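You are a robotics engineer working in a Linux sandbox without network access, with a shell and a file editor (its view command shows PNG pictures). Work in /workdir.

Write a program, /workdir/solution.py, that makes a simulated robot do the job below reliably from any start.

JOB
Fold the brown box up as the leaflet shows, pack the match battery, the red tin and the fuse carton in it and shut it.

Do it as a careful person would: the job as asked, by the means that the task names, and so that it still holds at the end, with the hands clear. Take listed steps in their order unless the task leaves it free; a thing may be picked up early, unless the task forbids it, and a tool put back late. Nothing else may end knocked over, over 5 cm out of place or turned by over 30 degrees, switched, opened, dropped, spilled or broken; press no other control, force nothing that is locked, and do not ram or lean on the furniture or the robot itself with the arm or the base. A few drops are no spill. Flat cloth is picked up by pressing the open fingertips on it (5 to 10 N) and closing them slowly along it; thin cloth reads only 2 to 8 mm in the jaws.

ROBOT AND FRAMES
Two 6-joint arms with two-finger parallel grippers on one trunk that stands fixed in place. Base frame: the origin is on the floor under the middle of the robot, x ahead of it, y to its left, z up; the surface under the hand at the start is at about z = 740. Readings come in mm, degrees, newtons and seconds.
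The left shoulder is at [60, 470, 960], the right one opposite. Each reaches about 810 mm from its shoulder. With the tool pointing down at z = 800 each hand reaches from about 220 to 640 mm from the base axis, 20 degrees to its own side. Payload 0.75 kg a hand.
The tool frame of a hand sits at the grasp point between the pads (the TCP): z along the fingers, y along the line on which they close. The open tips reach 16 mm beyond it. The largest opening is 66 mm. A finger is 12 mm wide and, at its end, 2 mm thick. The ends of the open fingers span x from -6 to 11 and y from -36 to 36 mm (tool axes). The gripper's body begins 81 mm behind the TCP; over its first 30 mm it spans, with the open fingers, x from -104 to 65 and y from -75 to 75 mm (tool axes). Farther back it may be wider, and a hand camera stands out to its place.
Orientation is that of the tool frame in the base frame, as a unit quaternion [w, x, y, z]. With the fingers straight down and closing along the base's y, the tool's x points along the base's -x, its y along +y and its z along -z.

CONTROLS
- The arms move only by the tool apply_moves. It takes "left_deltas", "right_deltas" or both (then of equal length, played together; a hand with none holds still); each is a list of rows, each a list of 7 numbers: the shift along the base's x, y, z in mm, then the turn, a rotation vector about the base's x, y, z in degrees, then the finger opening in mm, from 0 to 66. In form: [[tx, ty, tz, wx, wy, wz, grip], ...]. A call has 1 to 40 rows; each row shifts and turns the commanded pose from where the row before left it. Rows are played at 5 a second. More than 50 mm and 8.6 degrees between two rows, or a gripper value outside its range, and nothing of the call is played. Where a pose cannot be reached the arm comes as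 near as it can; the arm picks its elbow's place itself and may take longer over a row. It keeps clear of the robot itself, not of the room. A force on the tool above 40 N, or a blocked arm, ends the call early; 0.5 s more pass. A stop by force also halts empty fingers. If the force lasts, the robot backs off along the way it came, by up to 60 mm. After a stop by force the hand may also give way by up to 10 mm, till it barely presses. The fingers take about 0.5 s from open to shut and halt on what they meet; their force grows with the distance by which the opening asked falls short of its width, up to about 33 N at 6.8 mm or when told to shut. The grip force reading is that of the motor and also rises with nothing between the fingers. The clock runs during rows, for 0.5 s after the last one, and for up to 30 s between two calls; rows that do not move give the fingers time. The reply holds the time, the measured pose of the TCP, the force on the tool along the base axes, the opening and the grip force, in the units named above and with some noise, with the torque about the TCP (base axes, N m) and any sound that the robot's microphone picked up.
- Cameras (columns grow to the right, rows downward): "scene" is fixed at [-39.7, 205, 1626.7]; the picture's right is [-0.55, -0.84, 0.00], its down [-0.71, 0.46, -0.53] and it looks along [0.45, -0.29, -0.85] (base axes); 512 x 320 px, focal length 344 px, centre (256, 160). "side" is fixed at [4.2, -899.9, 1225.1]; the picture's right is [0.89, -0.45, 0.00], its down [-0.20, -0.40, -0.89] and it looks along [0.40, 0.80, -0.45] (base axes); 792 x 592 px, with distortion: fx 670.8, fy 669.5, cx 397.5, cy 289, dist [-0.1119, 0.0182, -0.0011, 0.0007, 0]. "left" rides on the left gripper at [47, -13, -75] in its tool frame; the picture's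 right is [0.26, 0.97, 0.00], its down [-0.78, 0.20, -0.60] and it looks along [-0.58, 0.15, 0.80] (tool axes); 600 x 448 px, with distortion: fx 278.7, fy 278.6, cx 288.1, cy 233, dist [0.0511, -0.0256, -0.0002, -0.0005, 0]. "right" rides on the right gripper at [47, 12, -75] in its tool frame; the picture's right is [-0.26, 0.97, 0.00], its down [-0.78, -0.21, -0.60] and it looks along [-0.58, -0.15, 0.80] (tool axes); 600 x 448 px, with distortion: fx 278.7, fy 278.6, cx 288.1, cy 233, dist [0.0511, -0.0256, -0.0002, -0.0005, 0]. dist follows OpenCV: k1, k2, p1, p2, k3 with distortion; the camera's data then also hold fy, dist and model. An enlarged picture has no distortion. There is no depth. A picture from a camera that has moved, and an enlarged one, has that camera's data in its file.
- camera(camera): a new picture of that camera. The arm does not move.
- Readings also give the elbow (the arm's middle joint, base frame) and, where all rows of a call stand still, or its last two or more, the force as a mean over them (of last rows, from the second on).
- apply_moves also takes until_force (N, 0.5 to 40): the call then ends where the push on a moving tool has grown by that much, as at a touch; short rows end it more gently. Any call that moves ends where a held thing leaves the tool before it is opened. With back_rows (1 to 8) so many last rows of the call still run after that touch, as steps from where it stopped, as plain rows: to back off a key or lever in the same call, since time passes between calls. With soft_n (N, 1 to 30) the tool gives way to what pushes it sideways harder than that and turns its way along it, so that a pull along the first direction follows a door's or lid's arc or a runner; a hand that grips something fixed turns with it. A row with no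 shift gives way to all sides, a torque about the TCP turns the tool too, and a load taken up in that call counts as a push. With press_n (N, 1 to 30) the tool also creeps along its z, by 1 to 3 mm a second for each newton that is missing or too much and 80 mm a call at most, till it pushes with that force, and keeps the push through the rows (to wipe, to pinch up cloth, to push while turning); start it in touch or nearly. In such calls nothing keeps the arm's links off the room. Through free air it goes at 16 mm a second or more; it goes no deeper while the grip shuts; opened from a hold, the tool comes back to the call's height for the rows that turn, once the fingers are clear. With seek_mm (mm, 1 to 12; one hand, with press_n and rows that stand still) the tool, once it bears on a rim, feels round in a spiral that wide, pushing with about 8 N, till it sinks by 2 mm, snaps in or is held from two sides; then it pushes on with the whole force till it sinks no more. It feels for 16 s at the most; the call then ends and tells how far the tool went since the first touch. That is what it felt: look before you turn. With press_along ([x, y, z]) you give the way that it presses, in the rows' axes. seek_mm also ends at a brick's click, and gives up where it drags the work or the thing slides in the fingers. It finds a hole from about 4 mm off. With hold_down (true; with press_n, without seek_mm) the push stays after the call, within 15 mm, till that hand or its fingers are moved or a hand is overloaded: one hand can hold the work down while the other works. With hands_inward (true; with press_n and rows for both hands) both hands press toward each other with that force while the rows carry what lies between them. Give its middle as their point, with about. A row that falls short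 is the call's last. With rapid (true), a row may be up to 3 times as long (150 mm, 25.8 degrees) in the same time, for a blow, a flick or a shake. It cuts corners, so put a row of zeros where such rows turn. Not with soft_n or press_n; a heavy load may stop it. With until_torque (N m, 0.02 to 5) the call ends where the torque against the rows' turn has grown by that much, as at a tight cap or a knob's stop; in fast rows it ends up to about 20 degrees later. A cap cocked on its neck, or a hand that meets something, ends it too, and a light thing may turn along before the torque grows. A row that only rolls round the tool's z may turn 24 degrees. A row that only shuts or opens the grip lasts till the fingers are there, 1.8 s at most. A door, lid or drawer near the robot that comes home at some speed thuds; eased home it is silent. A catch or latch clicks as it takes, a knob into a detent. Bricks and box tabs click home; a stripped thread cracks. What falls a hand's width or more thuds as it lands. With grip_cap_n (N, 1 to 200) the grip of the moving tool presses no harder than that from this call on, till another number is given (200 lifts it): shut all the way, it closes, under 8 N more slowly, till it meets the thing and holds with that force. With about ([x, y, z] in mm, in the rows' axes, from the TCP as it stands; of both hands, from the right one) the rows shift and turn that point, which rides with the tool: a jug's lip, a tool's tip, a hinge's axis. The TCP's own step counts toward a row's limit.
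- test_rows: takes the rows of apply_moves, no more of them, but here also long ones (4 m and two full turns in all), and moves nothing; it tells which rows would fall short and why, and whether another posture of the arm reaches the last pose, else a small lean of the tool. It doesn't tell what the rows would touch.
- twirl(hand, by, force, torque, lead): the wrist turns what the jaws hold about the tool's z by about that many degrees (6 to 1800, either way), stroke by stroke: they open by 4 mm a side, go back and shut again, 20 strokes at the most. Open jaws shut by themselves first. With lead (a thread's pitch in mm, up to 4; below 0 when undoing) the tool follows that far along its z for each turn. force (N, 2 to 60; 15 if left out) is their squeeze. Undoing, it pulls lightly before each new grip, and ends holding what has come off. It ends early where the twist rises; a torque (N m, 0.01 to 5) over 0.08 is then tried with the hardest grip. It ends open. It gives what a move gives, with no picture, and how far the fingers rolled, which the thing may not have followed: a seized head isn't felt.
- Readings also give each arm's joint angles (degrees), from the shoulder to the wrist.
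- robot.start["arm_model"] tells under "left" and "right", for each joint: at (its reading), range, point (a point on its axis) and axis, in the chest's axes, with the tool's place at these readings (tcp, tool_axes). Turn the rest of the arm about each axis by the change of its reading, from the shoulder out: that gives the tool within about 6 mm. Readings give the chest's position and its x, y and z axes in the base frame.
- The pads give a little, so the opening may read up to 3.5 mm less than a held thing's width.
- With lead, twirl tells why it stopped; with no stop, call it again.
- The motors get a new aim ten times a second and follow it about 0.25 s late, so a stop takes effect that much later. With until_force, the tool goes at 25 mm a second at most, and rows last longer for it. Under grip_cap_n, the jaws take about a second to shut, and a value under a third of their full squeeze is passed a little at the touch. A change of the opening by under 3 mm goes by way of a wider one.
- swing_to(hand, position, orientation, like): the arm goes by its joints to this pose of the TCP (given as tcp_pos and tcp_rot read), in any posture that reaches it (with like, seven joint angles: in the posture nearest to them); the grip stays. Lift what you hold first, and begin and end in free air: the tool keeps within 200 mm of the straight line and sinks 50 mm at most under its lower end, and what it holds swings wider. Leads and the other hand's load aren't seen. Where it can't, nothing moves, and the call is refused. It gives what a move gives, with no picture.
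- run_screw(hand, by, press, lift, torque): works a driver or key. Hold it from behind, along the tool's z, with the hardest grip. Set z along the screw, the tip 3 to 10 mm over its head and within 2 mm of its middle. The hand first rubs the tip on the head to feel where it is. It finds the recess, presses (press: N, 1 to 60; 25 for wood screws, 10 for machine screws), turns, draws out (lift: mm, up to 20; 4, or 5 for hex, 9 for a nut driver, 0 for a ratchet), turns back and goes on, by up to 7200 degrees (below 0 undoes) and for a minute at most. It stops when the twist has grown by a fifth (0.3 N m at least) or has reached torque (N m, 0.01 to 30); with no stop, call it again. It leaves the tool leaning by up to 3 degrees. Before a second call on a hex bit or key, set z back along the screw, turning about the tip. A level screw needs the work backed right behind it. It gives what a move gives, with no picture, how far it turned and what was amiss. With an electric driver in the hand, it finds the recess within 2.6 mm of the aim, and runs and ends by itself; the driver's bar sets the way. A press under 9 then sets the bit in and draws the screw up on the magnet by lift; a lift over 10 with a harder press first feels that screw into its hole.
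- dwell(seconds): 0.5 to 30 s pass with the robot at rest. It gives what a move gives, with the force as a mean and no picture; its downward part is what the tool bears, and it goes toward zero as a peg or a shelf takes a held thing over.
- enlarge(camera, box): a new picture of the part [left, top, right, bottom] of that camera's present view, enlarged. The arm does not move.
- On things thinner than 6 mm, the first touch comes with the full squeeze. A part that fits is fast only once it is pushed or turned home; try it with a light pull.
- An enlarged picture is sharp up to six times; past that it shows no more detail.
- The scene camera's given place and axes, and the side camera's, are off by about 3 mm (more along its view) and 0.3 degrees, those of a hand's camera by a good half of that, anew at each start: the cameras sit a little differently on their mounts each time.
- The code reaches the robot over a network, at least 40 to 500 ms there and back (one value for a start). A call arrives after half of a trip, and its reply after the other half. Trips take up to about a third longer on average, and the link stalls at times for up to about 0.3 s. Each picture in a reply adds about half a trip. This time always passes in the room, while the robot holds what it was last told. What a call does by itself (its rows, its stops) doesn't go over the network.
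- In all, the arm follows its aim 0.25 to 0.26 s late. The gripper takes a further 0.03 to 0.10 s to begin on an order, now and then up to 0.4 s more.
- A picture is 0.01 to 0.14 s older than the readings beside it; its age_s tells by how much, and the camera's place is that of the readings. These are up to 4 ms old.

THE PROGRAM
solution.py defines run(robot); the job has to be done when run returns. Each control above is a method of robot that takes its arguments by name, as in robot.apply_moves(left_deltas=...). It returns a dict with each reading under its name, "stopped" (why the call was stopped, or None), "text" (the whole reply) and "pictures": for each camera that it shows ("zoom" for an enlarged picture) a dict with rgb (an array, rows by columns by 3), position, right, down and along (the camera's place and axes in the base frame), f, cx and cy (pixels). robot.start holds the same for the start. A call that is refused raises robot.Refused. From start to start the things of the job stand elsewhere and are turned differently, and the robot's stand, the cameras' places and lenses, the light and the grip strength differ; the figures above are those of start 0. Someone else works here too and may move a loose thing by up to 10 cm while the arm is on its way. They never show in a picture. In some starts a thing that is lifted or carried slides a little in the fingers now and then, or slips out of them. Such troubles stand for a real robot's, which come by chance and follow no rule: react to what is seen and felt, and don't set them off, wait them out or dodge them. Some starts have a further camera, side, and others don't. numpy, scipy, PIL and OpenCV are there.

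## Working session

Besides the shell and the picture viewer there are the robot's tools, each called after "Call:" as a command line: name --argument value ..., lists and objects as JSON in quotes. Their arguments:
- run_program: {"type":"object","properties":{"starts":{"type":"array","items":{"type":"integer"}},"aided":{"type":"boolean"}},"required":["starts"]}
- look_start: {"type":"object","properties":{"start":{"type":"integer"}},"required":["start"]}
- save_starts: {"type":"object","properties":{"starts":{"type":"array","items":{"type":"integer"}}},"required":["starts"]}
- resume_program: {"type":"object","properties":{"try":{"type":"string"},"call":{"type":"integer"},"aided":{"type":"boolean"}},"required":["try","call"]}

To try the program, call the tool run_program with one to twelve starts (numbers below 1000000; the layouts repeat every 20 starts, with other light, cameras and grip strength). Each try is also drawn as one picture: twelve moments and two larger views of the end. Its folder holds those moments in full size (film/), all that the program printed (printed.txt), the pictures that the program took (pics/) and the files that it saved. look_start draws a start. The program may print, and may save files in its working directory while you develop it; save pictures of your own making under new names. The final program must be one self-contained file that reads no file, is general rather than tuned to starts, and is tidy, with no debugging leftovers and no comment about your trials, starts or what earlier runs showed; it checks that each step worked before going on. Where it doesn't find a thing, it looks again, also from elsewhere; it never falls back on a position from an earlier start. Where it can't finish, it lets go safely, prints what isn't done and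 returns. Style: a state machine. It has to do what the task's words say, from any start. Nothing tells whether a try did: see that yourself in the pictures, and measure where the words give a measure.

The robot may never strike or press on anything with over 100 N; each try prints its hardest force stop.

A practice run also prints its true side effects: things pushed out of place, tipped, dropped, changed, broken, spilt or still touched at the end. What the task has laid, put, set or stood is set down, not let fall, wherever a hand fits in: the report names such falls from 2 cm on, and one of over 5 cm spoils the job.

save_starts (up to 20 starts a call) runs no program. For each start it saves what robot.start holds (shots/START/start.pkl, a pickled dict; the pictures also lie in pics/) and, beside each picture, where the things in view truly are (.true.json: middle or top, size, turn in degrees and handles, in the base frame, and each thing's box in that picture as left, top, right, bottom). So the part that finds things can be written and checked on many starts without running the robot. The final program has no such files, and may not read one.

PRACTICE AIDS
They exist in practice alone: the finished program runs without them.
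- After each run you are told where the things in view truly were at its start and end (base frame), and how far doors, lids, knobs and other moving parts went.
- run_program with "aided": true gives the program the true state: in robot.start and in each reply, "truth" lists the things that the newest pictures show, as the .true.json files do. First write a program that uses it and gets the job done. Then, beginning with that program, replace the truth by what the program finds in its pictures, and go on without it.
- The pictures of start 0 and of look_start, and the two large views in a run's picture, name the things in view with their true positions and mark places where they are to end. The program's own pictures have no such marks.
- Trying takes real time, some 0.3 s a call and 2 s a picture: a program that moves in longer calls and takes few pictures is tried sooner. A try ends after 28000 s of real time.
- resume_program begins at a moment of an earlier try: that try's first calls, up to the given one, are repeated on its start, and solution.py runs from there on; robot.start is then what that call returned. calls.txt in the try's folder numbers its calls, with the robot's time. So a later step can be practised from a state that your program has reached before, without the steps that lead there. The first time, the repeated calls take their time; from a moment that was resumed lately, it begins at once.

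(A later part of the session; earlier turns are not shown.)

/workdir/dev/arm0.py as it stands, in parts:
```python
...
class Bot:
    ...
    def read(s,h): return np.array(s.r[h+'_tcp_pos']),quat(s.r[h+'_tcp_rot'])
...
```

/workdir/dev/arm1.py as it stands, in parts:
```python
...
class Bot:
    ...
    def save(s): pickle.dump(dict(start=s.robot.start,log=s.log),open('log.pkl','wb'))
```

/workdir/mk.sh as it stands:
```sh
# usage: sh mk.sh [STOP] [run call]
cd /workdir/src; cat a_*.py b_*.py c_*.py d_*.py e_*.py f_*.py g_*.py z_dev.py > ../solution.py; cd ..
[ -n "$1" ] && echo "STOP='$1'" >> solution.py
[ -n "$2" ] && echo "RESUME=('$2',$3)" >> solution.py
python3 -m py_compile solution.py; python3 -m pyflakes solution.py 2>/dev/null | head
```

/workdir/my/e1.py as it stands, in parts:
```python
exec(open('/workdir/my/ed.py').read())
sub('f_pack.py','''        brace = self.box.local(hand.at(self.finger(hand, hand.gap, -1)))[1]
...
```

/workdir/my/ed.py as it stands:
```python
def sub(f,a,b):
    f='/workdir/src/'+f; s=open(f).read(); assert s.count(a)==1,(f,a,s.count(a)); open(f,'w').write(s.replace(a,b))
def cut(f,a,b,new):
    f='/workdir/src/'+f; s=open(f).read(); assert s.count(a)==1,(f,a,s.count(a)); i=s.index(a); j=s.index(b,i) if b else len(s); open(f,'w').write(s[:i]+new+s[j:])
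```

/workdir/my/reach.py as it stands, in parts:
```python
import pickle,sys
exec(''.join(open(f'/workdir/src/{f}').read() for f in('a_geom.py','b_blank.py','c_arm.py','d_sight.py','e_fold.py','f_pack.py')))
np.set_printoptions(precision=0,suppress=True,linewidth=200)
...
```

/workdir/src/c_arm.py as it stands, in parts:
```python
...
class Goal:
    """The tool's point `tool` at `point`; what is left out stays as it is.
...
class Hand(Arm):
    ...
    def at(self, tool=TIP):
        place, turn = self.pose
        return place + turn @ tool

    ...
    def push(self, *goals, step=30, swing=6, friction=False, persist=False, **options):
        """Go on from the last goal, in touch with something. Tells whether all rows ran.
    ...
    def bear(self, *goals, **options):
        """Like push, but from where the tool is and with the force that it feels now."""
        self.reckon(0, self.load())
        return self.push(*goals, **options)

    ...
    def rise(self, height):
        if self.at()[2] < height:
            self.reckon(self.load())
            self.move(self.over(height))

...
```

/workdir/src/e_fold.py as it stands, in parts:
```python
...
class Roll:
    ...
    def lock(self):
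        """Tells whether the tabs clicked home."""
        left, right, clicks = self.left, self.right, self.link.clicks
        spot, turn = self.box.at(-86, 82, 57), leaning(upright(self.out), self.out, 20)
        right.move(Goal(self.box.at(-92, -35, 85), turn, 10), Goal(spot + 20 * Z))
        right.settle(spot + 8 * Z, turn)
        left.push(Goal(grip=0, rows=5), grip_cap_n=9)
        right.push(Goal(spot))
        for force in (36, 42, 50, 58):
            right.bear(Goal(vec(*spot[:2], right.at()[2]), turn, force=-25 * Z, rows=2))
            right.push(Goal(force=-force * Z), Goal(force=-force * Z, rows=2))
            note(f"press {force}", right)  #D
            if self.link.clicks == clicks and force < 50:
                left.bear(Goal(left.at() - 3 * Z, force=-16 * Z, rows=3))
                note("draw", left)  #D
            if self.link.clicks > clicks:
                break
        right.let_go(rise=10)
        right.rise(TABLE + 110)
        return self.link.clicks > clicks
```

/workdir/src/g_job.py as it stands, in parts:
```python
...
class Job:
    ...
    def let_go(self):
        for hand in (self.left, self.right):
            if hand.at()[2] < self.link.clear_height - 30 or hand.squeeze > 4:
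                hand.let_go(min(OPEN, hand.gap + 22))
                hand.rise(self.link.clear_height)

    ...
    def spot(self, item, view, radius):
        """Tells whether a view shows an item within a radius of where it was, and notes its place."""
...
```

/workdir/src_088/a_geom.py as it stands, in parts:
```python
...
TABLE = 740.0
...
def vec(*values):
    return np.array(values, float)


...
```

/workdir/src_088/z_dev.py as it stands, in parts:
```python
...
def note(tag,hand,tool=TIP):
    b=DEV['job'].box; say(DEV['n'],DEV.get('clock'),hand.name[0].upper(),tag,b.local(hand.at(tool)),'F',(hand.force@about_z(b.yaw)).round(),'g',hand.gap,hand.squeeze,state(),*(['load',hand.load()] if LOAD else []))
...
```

```bash
cd /workdir && cat src/f_pack.py; cat src/a_geom.py | head -60
```

```text
# ---------------------------------------------------------------- packing

GRASP_HEIGHT = 4.0    # of the fingertips over an item's underside


def clearance(point, outlines):
    """How far a point lies from the nearest of some outlines, seen from above."""
    return min([-cv2.pointPolygonTest(np.float32(outline[:, :2]), tuple(point[:2].tolist()), True)
                for outline in outlines] + [np.inf])


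def grasp(hand, item, obstacles, pitches):
    """The most upright way, and of those the roomiest, to hold an item across its width, or None."""
    away = atan2(*(item.centre - hand.shoulder)[1::-1])
    yaws = away + vec(0, 30, -30, 60, -60, 90) if item.round else [away + wrap(item.yaw - away, 180)]
    point, half = item.centre + GRASP_HEIGHT * Z, item.size[1] / 2 + 10

    def room(turn):
        return min(20, *[clearance(point + side * turn[:, 1], obstacles) for side in (-half, half)])

    for pitch in pitches:
        turns = [hand.easiest(point, leaning(upright(level(yaw)), level(yaw), pitch)) for yaw in yaws]
        turns = [turn for turn in turns
                 if room(turn) > 2 and all(hand.reaches(point + up * Z, turn) for up in (0, 70))]
        if turns:
            return max(turns, key=room)
    return None


def holds(hand):
    return 12 < hand.gap < 64 and hand.squeeze > 4


def pick_up(hand, item, turn, confirm):
    """Tells whether the item is in the hand."""
    point = item.centre + GRASP_HEIGHT * Z
    hand.travel(point + 60 * Z, turn, OPEN)
    confirm()
    hand.settle(point + 28 * Z, turn, within=2.5)
    hand.move(Goal(grip=item.size[1] + 20), Goal(point), step=12)
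    note("around", hand)  #D
    hand.move(Goal(grip=0, rows=4), grip_cap_n=22)
    note("gripped", hand)  #D
    return holds(hand)


def carry(hand, item, turn, spot, yaw, lift):
    """Lift the held item, take it over a spot, turned as told or end for end, and set it down.

    Tells whether it stayed in the hand.
    """
    point = spot + GRASP_HEIGHT * Z
    spins = range(-90, 91, 15) if item.round else [yaw - item.yaw + half for half in (0, 180)]
    choices = [(abs(wrap(spin)), about_z(spin) @ turn) for spin in spins]
    choices = [choice for choice in choices
               if all(hand.reaches(point + up * Z, choice[1], 1) for up in (0, lift))]
    if not choices:
        raise Trouble(f"the {item.name} cannot be set down there")
    turn = min(choices, key=lambda choice: choice[0])[1]
    hand.move(Goal(hand.at() + 30 * Z), step=20)
    if holds(hand):
        hand.move(Goal(vec(*hand.at()[:2], point[2] + lift)), Goal(point + lift * Z, turn), step=25)
    if holds(hand):
        hand.settle(point + 26 * Z, turn, within=3)
        hand.move(Goal(point + 4 * Z), Goal(point - Z), Goal(force=-5 * Z, rows=2), step=8)
    note("set", hand)  #D
    stayed = holds(hand)
    hand.push(Goal(force=-2 * Z, grip=min(OPEN, item.size[1] + 14), rows=3), grip_cap_n=FULL_GRIP)
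    hand.rise(spot[2] + 80)
    return stayed


# ---------------------------------------------------------------- the lid

class Lid:
    """The right hand raises the lid from behind and braces it, the left one tucks the flap in."""

    def __init__(self, link, box):
        self.link, self.left, self.right, self.box = link, link.left, link.right, box
        self.ahead = box.way(0, 1)

    def bent(self, back, lid, flap=None):
        return self.box.bent(back=back, lid=lid, flap=flap or self.box.angle["flap"])

    def on_lid(self, back, lid, distance):
        return self.bent(back, lid).on("lid", 0, PANELS["lid"].pivot[1] - distance, 0)

    def rolled(self, hand, roll):
        """Closing along the box's length, with the fingers pointing ahead by `roll`."""
        straight = hand.easiest(self.box.at(0, -60, 60), upright(self.box.way(1, 0)))
        return leaning(straight, self.ahead, roll)

    def finger(self, hand, gap, ahead):
        """The tip of the finger that is ahead (1) or behind (-1)."""
        return TIP + ahead * np.sign(self.rolled(hand, 0)[:, 1] @ self.ahead) * gap / 2 * Y

    def astride(self, hand, behind, ahead, **more):
        span = ahead - behind
        return Goal((ahead + behind) / 2, self.rolled(hand, atan2(span[2], span @ self.ahead)),
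                    norm(span), **more)

    def hold_box(self):
        hand, spot = self.left, self.box.at(101.5, 46, 43)
        turn = leaning(hand.easiest(spot, upright(self.ahead)), -self.ahead, 50)
        hand.travel(spot + self.box.way(0, 70, 60), turn, 26)
        hand.settle(spot + 30 * Z, turn, within=2.5)
        hand.move(Goal(spot), Goal(grip=0, rows=3), step=12)
        note("held", hand)  #D
        if not hand.pinches:
            raise Trouble("the side wall was missed")

    def haul(self, there):
        hand = self.left
        hand.settle(there.at(*self.box.local(hand.at())), about_z(there.yaw - self.box.yaw) @ hand.pose[1],
                    within=4)
        self.box = there
        self.release_box()

    def release_box(self):
        hand = self.left
        hand.bear(Goal(hand.at(), grip=20, rows=3))
        hand.move(Goal(hand.at() + self.box.way(0, 10, 14)), Goal(hand.at() + self.box.way(0, 80, 50)))

    def lift(self):
        """Raise the lid by its flap, far enough for it to stay off the table."""
        hand = self.right
        if not Crease(hand, self.box, "flap").pinch(self.box.angle["flap"], 18):
            raise Trouble("the flap was missed")

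        def held(back, lid, flap):
            return Goal(self.bent(back, lid, flap).on("flap", 0, -301 - 19),
                        self.rolled(hand, 90 - back - lid - flap))

        arc = [held(8, 0, 82), held(20, 0, 72), held(33, 2, 64), held(45, 5, 60), held(56, 10, 58)]
        hand.move(*arc, step=20)
        note("lifted", hand)  #D
        hand.move(arc[3], arc[2], held(24, 0, 68), Goal(grip=36, rows=3), step=20)
        hand.move(Goal(hand.at() + 55 * Z - 15 * self.ahead))
        self.link.clear_height = TABLE + 150
        note("let go", hand)  #D

    def polar(self, angle, radius):
        """The fingertips at an angle about the back wall's crease."""
        return Goal(self.box.at(0, -86.5 - radius * cos(angle), radius * sin(angle)))

    def raise_from_behind(self):
        """Get under the lid and push it up and over, so that it stays steep."""
        hand, turn = self.right, self.rolled(self.right, 62)
        start = self.box.at(0, -330, 34)
        hand.travel(self.box.at(0, -345, 64), turn, 0)
        hand.settle(start, turn, within=3)
        note("behind", hand)  #D
        hand.move(*[self.polar(*spot) for spot in ((10, 192), (25, 188), (40, 184), (55, 180), (70, 172))],
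                  step=18)
        note("raised", hand)  #D
        hand.move(*[Goal(self.on_lid(*angles, 115)) for angles in ((78, 22), (86, 40), (89, 57))], step=18)
        note("over", hand)  #D
        hand.move(Goal(self.box.at(0, -110, 150)), Goal(self.box.at(0, -290, 140)))
        note("away", hand)  #D

    def push_back_wall(self):
        """Come in low behind the raised lid and push the back wall upright."""
        hand, turn = self.right, self.rolled(self.right, 62)
        hand.move(Goal(self.box.at(0, -280, 34), turn, 0))
        hand.settle(self.box.at(0, -200, 31), turn, within=3)
        note("low", hand)  #D
        hand.move(*[self.polar(angle, 60) for angle in (*range(32, 89, 8), 93)], step=12)
        note("back up", hand)  #D

    def braced(self, lid, distance, height, **more):
        return self.astride(self.right, self.bent(90, lid).on("back", 0, -86.5 - height, 0),
                            self.on_lid(90, lid, distance), **more)

    def fold_over(self):
        hand = self.right
        tip, flatter = hand.at(), self.rolled(hand, 44)
        hand.move(Goal(tip, flatter), Goal(tip, flatter, 32, tool=self.finger(hand, 32, 1), rows=3))
        note("open", hand)  #D
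        for state in ((45, 22, 34), (54, 35, 33), (61, 44, 32), (67, 46, 32)):
            hand.move(self.braced(*state, rows=4), persist=True)
            note("fold", hand)  #D

    def tucking(self, lid, flap, farther=0):
        """`farther` makes up for the box giving way."""
        return self.astride(self.left, self.on_lid(90, lid, 143 - farther),
                            self.bent(90, lid, flap).on("flap", 0, -301 - 23, farther), rows=3)

    def pressing(self, lid, gap, **more):
        return Goal(self.on_lid(90, lid, 143), self.rolled(self.left, 0), gap,
                    tool=self.finger(self.left, gap, -1), **more)

    def tuck(self):
        """Bend the flap in and press the lid down; the box backs up against the bracing finger."""
        hand, rest = self.left, self.box.angle["flap"]
        brace = self.box.local(self.right.at(self.finger(self.right, self.right.gap, -1)))[1]
        say("   brace", brace)  #D
        self.box = self.box.moved(self.box.at(0, brace + 88), self.box.yaw)
        self.link.clear_height = TABLE + 205
        first = self.pressing(46, OPEN)
        hand.travel(first.point + 15 * Z, first.turn, OPEN, first.tool)
        hand.settle(first.point, first.turn, first.tool, within=2.5)
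        for goal in (self.pressing(56, OPEN, rows=3), self.pressing(66, OPEN, rows=3),
                     self.tucking(66, rest - 12), self.tucking(65, 82), self.tucking(65, 103),
                     self.tucking(66, 103, 7), self.tucking(78, 103, 7), self.tucking(80, 100),
                     self.pressing(80, 36, rows=5), self.pressing(90, 36, rows=4)):
            hand.move(goal, persist=True)
            note("tuck", hand, self.finger(hand, hand.gap, 1))  #D
        hand.push(Goal(force=-15 * Z, rows=3))
        note("home", hand)  #D

    def press_home(self):
        """Press down a lid whose flap is in the box."""
        spot = self.box.on("lid", 0, PANELS["lid"].pivot[1] - 143, 0)
        press_on(self.left, spot, self.rolled(self.left, 0), 10, 0)
        self.left.push(Goal(self.on_lid(90, 90, 143), rows=4), Goal(force=-20 * Z, rows=3))
        self.left.let_go(rise=5)
        self.left.rise(TABLE + 110)

    def withdraw(self):
        self.left.let_go(rise=5)
        self.left.rise(TABLE + 170)
        self.right.bear(Goal(self.right.at() + self.box.way(0, -8, 5), rows=2))
        self.right.move(Goal(self.right.at() + self.box.way(0, -90, 30)), Goal(self.box.at(0, -260, 170)))
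        note("withdrawn", self.right)  #D
"""Fold the brown box, pack the battery, the tin and the carton in it, and shut it.

Lengths are in mm, angles in degrees and forces in N, in the base frame unless told otherwise.
"""
import re
from collections import Counter
from contextlib import suppress
from dataclasses import dataclass, field, replace
from enum import Enum

import cv2
import numpy as np
from scipy import ndimage
from scipy.spatial.transform import Rotation

X, Y, Z = np.eye(3)
TABLE = 740.0


class Trouble(Exception):
    """A step that cannot be finished."""


# ---------------------------------------------------------------- geometry

def vec(*values):
    return np.array(values, float)


def norm(v):
    return float(np.linalg.norm(v))


def unit(v):
    return np.asarray(v, float) / norm(v)


def cos(angle):
    return np.cos(np.radians(angle))


def sin(angle):
    return np.sin(np.radians(angle))


def atan2(y, x):
    return np.degrees(np.arctan2(y, x))


def wrap(angle, period=360):
    return (angle + period / 2) % period - period / 2


def turn_by(rotation_vector):
    return cv2.Rodrigues(np.radians(np.asarray(rotation_vector, float)))[0]


def turn_vector(matrix):
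    return Rotation.from_matrix(matrix).as_rotvec(degrees=True)
```

```bash
cd /workdir && for d in $(ls -d runs/08[0-9]* runs/090*); do if grep -q "press 36" $d/dbg.txt 2>/dev/null; then echo "## $d"; grep -A12 " rolled " $d/dbg.txt | grep -v "^  [LR] \[" | cut -c1-190 | grep -v "=====" | head -14; fi; done | head -150
```

```text
## runs/086_start33
357 612.6 L rolled [44.5 83.9 13. ] F [-4.  5.  5.] g 8.5 13.1 inner:120 | 365 1 -5
366 625.3 R press 36 [-86.1  81.1  58.3] F [ 3.  8. 29.] g 9.3 0.1 inner:118 fs:88 top:62 ns:88 | 364 -2 -6
367 626.6 L draw [45.  79.5 11.7] F [-0. -1. 14.] g 8.5 13.8 inner:106 top:74 | 364 -2 -6
   >> 368 heard: click, click
   >> 369 stopped in row 3 (right hand): the force on the tool passed its limit at 40 N (the readings are from after the stop); the commanded pose is now the measured one
369 629.2 R press 42 [-86.2  80.9  56.2] F [0. 2. 3.] g 9.3 0.1 inner:98 top:82 | 364 -2 -6 tilt 1
   agree 380 8 9 mm 0.3
379 644.5 LOOK 16 fs:91 ns:89 ffe:83 nfe:83 fbe:85 nbe:88 front:91 top:79 inner:100 | 366.0 0.9 -6.2   TRUE fbe:84 inner:98 fs:89 top:81 front:90 ffe:90 nfe:90 nbe:84 ns:89 | 364 -2 -6
   agree 127 1 2 mm 0.7
385 652.7   table in [-12.    4.4] out [55.  -1.3] phi -5 F [ 3.  3. 13.] g 65.2 0.1  | 364 -2 -6
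387 655.5   landed in [-11.7   1.2] out [55.9  1.4] phi 0 F [-2. -2. 12.] g 65.6 0.4  | 364 -2 -6
388 656.4   lowered in [-12.    1.5] out [55.3 -0.7] phi -2 F [-2. -3. 10.] g 65.4 0.0  | 364 -2 -6
## runs/087_start36
376 582.0 L rolled [47.4 81.3 17.4] F [-7.  9.  3.] g 8.6 19.3 ns:88 top:57 inner:122 fs:88 | 364 8 -5
385 593.4 R press 36 [-87.3  80.   55.7] F [-0.  2. 28.] g 10.1 0.6 top:60 inner:119 | 364 7 -5
   >> 386 heard: click, click
386 595.1 L draw [47.6 80.4 12.8] F [ 4. -3. 14.] g 9.3 10.0 top:82 inner:99 | 364 7 -5
   agree 275 7 51 mm 0.2
396 609.4 LOOK 16 fs:90 ns:17 ffe:81 nfe:92 fbe:86 nbe:92 front:89 top:79 inner:100 | 368.0 -0.4 -5.8   TRUE ns:89 nfe:90 nbe:83 front:90 top:81 inner:98 fs:89 ffe:90 fbe:84 | 364 7 -5
   agree 116 1 1 mm 0.9
401 616.0   table in [-14.5   1.8] out [53.2 -4.8] phi -6 F [-0. -1.  9.] g 66.0 0.1  | 364 7 -5
403 618.5   landed in [-13.7  -1.8] out [54.3 -1.8] phi -0 F [ 2. -0. 14.] g 66.0 0.1  | 364 7 -5
404 619.5   lowered in [-14.   -1.5] out [53.9 -3.8] phi -2 F [-4. -4.  8.] g 66.0 0.1  | 364 7 -5
405 620.3   lowered in [-14.   -1.5] out [53.9 -4.8] phi -3 F [-5. -4.  7.] g 66.0 0.1  | 364 7 -5
406 621.3   bite in [-1.8 -1.6] out [41.5 -4.8] phi -4 F [-4. -3.  7.] g 41.5 3.6  | 365 8 -5
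## runs/088_start25
375 705.8 L rolled [54.3 82.8 21.5] F [ 1. -2.  1.] g 7.8 32.7 top:58 | 368 2 -6
386 722.5 R press 36 [-85.2  78.5  56.5] F [ 2.  6. 23.] g 9.8 0.0 top:64 inner:116 | 371 3 -6
387 724.0 L draw [56.7 84.  19.5] F [-1.  1. 13.] g 8.7 11.3 fs:89 top:76 inner:104 ns:89 | 371 3 -6
   >> 388 heard: click, click
389 726.8 R press 42 [-84.9  78.4  53.6] F [-1. -6. 38.] g 9.7 0.1 top:90 inner:90 | 371 3 -6 tilt 1
   agree 362 6 41 mm 0.3
399 744.0 LOOK 15 fs:92 ns:90 ffe:89 nfe:82 fbe:88 nbe:89 front:90 top:79 inner:100 | 378.0 3.1 -5.6   TRUE fs:89 fbe:85 ffe:90 front:89 top:90 inner:89 nbe:84 ns:89 nfe:90 | 371 3 -5
   agree 117 0 1 mm 0.9
404 752.2   table in [-14.    3.8] out [52.5 -2.8] phi -6 F [-1. -2. 16.] g 64.8 0.0  | 371 3 -5
406 755.3   landed in [-12.1  -0. ] out [55.7  0. ] phi 0 F [ 0.  0. 12.] g 65.8 0.7  | 372 3 -5
407 756.4   lowered in [-12.1   0. ] out [55.6 -2.4] phi -2 F [-4. -4.  9.] g 65.8 0.5  | 372 3 -5
408 757.7   bite in [-0.4  0.1] out [43.  -2.5] phi -3 F [-4. -3.  8.] g 41.4 5.2  | 371 5 -5
## runs/088_start34
313 568.2 L rolled [46.6 79.8 18.6] F [-8.  7.  1.] g 8.6 11.6 top:58 | 371 3 -7
324 583.3 R press 36 [-85.6  78.7  56.4] F [ 3. 10. 24.] g 9.9 0.3 top:61 inner:119 | 373 2 -7
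325 584.7 L draw [48.8 79.6 16.9] F [ 2. -3. 13.] g 9.0 11.9 fs:89 top:75 inner:105 | 373 2 -7
   >> 326 heard: click, click
327 587.3 R press 42 [-85.1  78.7  53.6] F [-4. -7. 37.] g 9.6 0.1 top:87 inner:93 ns:89 | 373 2 -7 tilt 1
   agree 381 10 2 mm 0.3
337 603.5 LOOK 12 fs:90 ns:89 ffe:82 nfe:82 fbe:86 nbe:88 front:90 top:79 inner:100 | 375.2 3.3 -6.3   TRUE fs:89 ffe:90 fbe:84 front:89 top:88 inner:91 ns:89 nfe:90 nbe:84 | 373 3 -7
   agree 112 1 0 mm 0.5
341 610.2   table in [-15.1   4.1] out [52.4 -2.2] phi -5 F [-3. -2. 15.] g 65.8 0.1  | 373 3 -7
343 613.0   landed in [-14.5   0.1] out [53.2 -0.1] phi -0 F [ 2.  1. 16.] g 65.7 0.6  | 373 3 -7
344 614.1   lowered in [-14.8   0.4] out [52.8 -1.2] phi -1 F [-5. -3.  9.] g 65.7 0.0  | 373 3 -7
345 615.1   lowered in [-14.9   0.3] out [53.  -1.9] phi -2 F [-6. -4. 12.] g 65.9 0.6  | 373 3 -7
## runs/088_start38
340 593.9 L rolled [46.4 77.4 21.4] F [-14.  14.  11.] g 2.7 32.8 inner:24 top:-8 front:86 | 375 -13 -11
   agree 309 2 24 mm 0.3
350 608.9 LOOK 13 fs:83 ns:82 ffe:89 nfe:88 fbe:87 nbe:88 front:44 top:-4 inner:50 | 387.0 -29.7 -8.7   TRUE inner:40 ns:81 nfe:84 front:47 nbe:84 ffe:84 fs:81 fbe:84 | 380 -34 -9
   agree 34 0 2 mm 1.1
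354 616.4   pinched in [-5.5 18. ] out [-1.8 18. ] phi -0 F [3. 9. 2.] g 1.7 33.2 ns:89 top:0 nfe:86 | 384 -35 -10
355 617.8 R hauled [-100.1   -3.    21.2] F [-3. -9.  3.] g 1.7 32.9  | 364 -4 -6
356 618.8 R hauled [-100.8    0.4   21. ] F [-2. -9.  6.] g 1.7 32.8  | 363 -2 -6
358 621.7   left in [-1.6 68.6] out [43.7 68.7] phi -0 F [-0. -1. -4.] g 43.4 0.0 ns:82 nfe:84 | 364 -2 -6
   agree 699 5 23 mm 0.3
368 637.5 LOOK 14 fs:82 ns:83 ffe:89 nfe:88 fbe:86 nbe:88 front:43 top:-4 inner:50 | 369.6 2.7 -5.5   TRUE inner:40 ns:82 nfe:84 front:46 nbe:84 ffe:84 fs:81 fbe:84 | 364 -2 -6
   agree 126 0 6 mm 0.3
373 645.7 R pressed [  1.4 -36.5   6.3] F [-3. -3. 21.] g 17.7 0.1  | 364 -2 -6
--
397 683.7 L rolled [48.2 84.6 14.3] F [-8.  8. -0.] g 8.6 13.9  | 363 0 -7 tilt 1
## runs/089_start38
42 595.6 L rolled [50.5 78.1 17.7] F [0. 0. 2.] g 2.0 25.3 inner:69 top:7 front:12 | 371 -67 -7
   agree 265 8 35 mm 0.3
52 611.0 LOOK 2 fs:82 ns:83 ffe:87 nfe:87 fbe:87 nbe:89 front:8 top:1 inner:44 | 378.1 -72.0 -7.6   TRUE inner:42 nfe:83 ffe:83 front:10 ns:81 fs:80 nbe:83 fbe:83 | 371 -76 -8
   agree 51 0 1 mm 1.1
56 618.3   pinched in [-3.9 18.4] out [-0.3 18.4] phi 0 F [0. 3. 2.] g 1.6 33.0 top:1 ns:90 | 373 -76 -9
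57 620.1 R hauled [-98.6  -2.7  21.3] F [ -2. -10.   8.] g 1.6 33.1  | 365 -4 -7
58 621.1 R hauled [-99.7   0.8  21.1] F [ -2. -10.   7.] g 1.6 33.1  | 364 1 -6
60 624.0   left in [-3.9 68.5] out [41.7 68.5] phi -0 F [ 0.  0. -4.] g 43.6 0.1 ns:82 | 364 1 -6
   agree 676 6 26 mm 0.3
70 639.4 LOOK 3 fs:82 ns:83 ffe:86 nfe:87 fbe:86 nbe:89 front:8 top:1 inner:44 | 370.0 5.6 -5.4   TRUE inner:42 nfe:83 ffe:83 front:10 ns:82 fs:80 nbe:83 fbe:83 | 364 1 -6
   agree 122 0 6 mm 0.3
74 646.5 R pressed [  0.9 -35.5   6.4] F [ 1.  2. 18.] g 17.7 0.0  | 364 1 -6
--
95 682.8 L rolled [47.8 82.4 14.8] F [-3.  2.  0.] g 8.4 14.0  | 364 0 -7
## runs/090_start38
42 594.9 L rolled [48.3 83.9 14.4] F [-3.  6.  5.] g 8.1 12.7 inner:120 | 367 -2 -6
53 609.7 R press 36 [-85.8  80.5  58.9] F [ 0.  4. 26.] g 10.0 0.7 inner:118 top:61 | 365 -5 -7
   >> 54 heard: click, click
54 611.1 L draw [48.5 79.3 12.1] F [-3.  2. 14.] g 8.7 14.3 inner:100 top:80 | 365 -5 -7
   agree 370 6 13 mm 0.3
64 626.7 LOOK 2 fs:91 ns:89 ffe:83 nfe:82 fbe:88 nbe:89 front:90 top:79 inner:100 | 371.5 -0.9 -5.9   TRUE inner:100 nfe:90 top:79 ffe:90 front:90 ns:89 fs:89 nbe:84 fbe:84 | 365 -5 -7
```

```bash
cd /workdir && python3 - <<'E'
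from PIL import Image
d='runs/092_start44/'
fs=['pics/324_right.png','pics/327_right.png','film/07_620s.png','pics/361_right.png','pics/363_right.png','pics/374_left.png','pics/414_right.png','pics/416_right.png','pics/429_left.png']
W=Image.new('RGB',(1800,3*448))
for k,f in enumerate(fs):
    i=Image.open(d+f).convert('RGB'); 
    if i.size!=(600,448): i=i.resize((600,448))
    W.paste(i,(k%3*600,k//3*448))
W.save('my/a.png')
E
```

```text
(no output)
```

View /workdir/my/a.png

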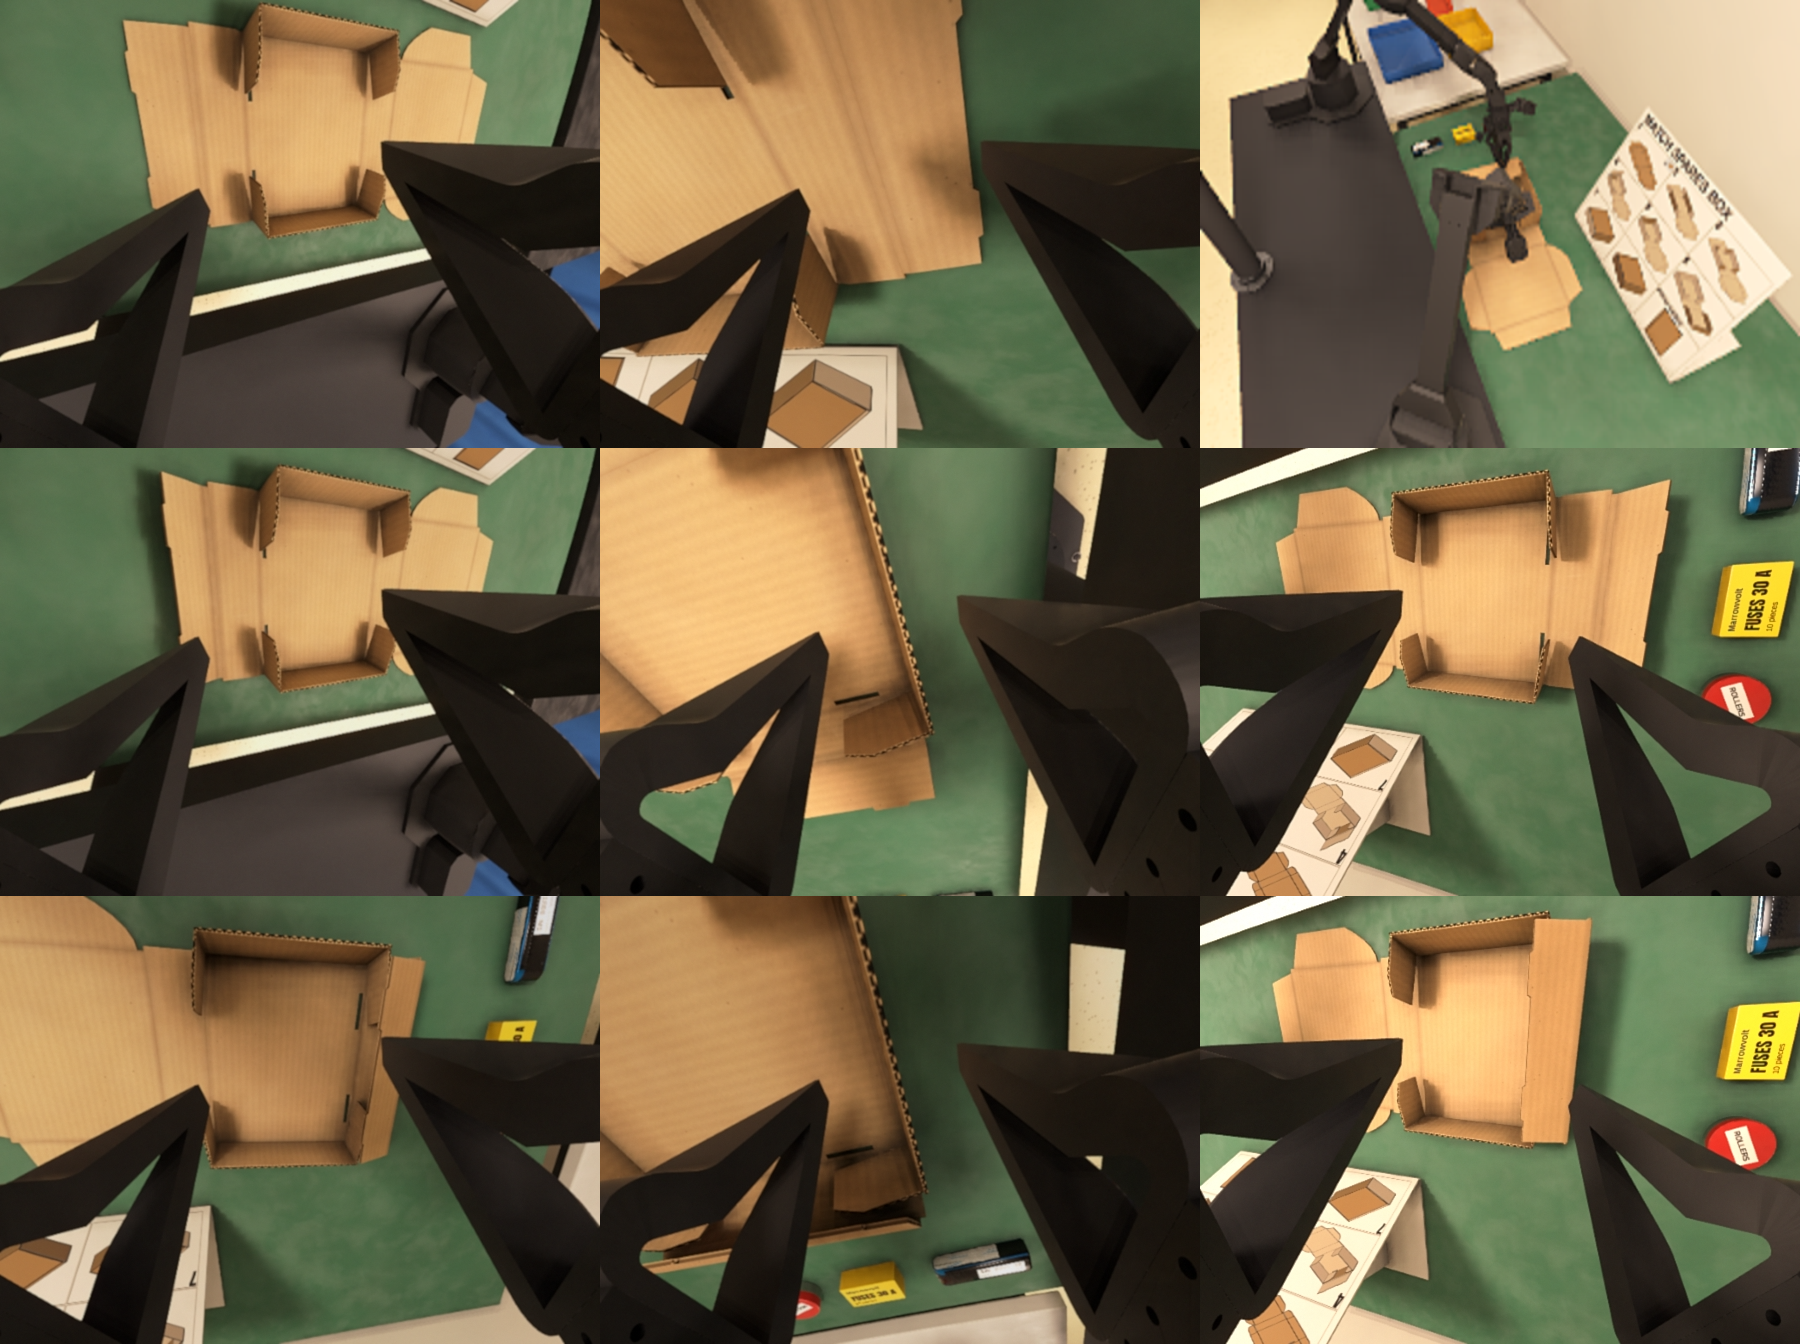

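```bash
cd /workdir && cp -r src src_final_v1 && python3 - <<'E'
exec(open('/workdir/my/ed.py').read())
cut('e_fold.py','''        right.push(Goal(spot))
        for force in (36, 42, 50, 58):''','''        right.let_go(rise=10)
        right.rise(TABLE + 110)
''','''        right.push(Goal(spot))

        def press(force):
            right.bear(Goal(vec(*spot[:2], right.at()[2]), turn, force=-25 * Z, rows=2))
            right.push(Goal(force=-force * Z), Goal(force=-force * Z, rows=2))
            note(f"press {force}", right)  #D

        def draw():
            left.bear(Goal(left.at() - 3 * Z, force=-16 * Z, rows=3))
            note("draw", left)  #D

        for force in (36, 42, 50, 58):
            press(force)
            if self.link.clicks == clicks and force < 50:
                draw()
            if self.link.clicks > clicks:     # the tabs take a little before the wall's top lies level
                press(38)
                draw()
                break
''')
E
sed -n '/def lock/,$p' src/e_fold.py; sh mk.sh ''
```

```text
    def lock(self):
        """Tells whether the tabs clicked home."""
        left, right, clicks = self.left, self.right, self.link.clicks
        spot, turn = self.box.at(-86, 82, 57), leaning(upright(self.out), self.out, 20)
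        right.move(Goal(self.box.at(-92, -35, 85), turn, 10), Goal(spot + 20 * Z))
        right.settle(spot + 8 * Z, turn)
        left.push(Goal(grip=0, rows=5), grip_cap_n=9)
        right.push(Goal(spot))

        def press(force):
            right.bear(Goal(vec(*spot[:2], right.at()[2]), turn, force=-25 * Z, rows=2))
            right.push(Goal(force=-force * Z), Goal(force=-force * Z, rows=2))
            note(f"press {force}", right)  #D

        def draw():
            left.bear(Goal(left.at() - 3 * Z, force=-16 * Z, rows=3))
            note("draw", left)  #D

        for force in (36, 42, 50, 58):
            press(force)
            if self.link.clicks == clicks and force < 50:
                draw()
            if self.link.clicks > clicks:     # the tabs take a little before the wall's top lies level
                press(38)
                draw()
                break
        right.let_go(rise=10)
        right.rise(TABLE + 110)
        return self.link.clicks > clicks
```

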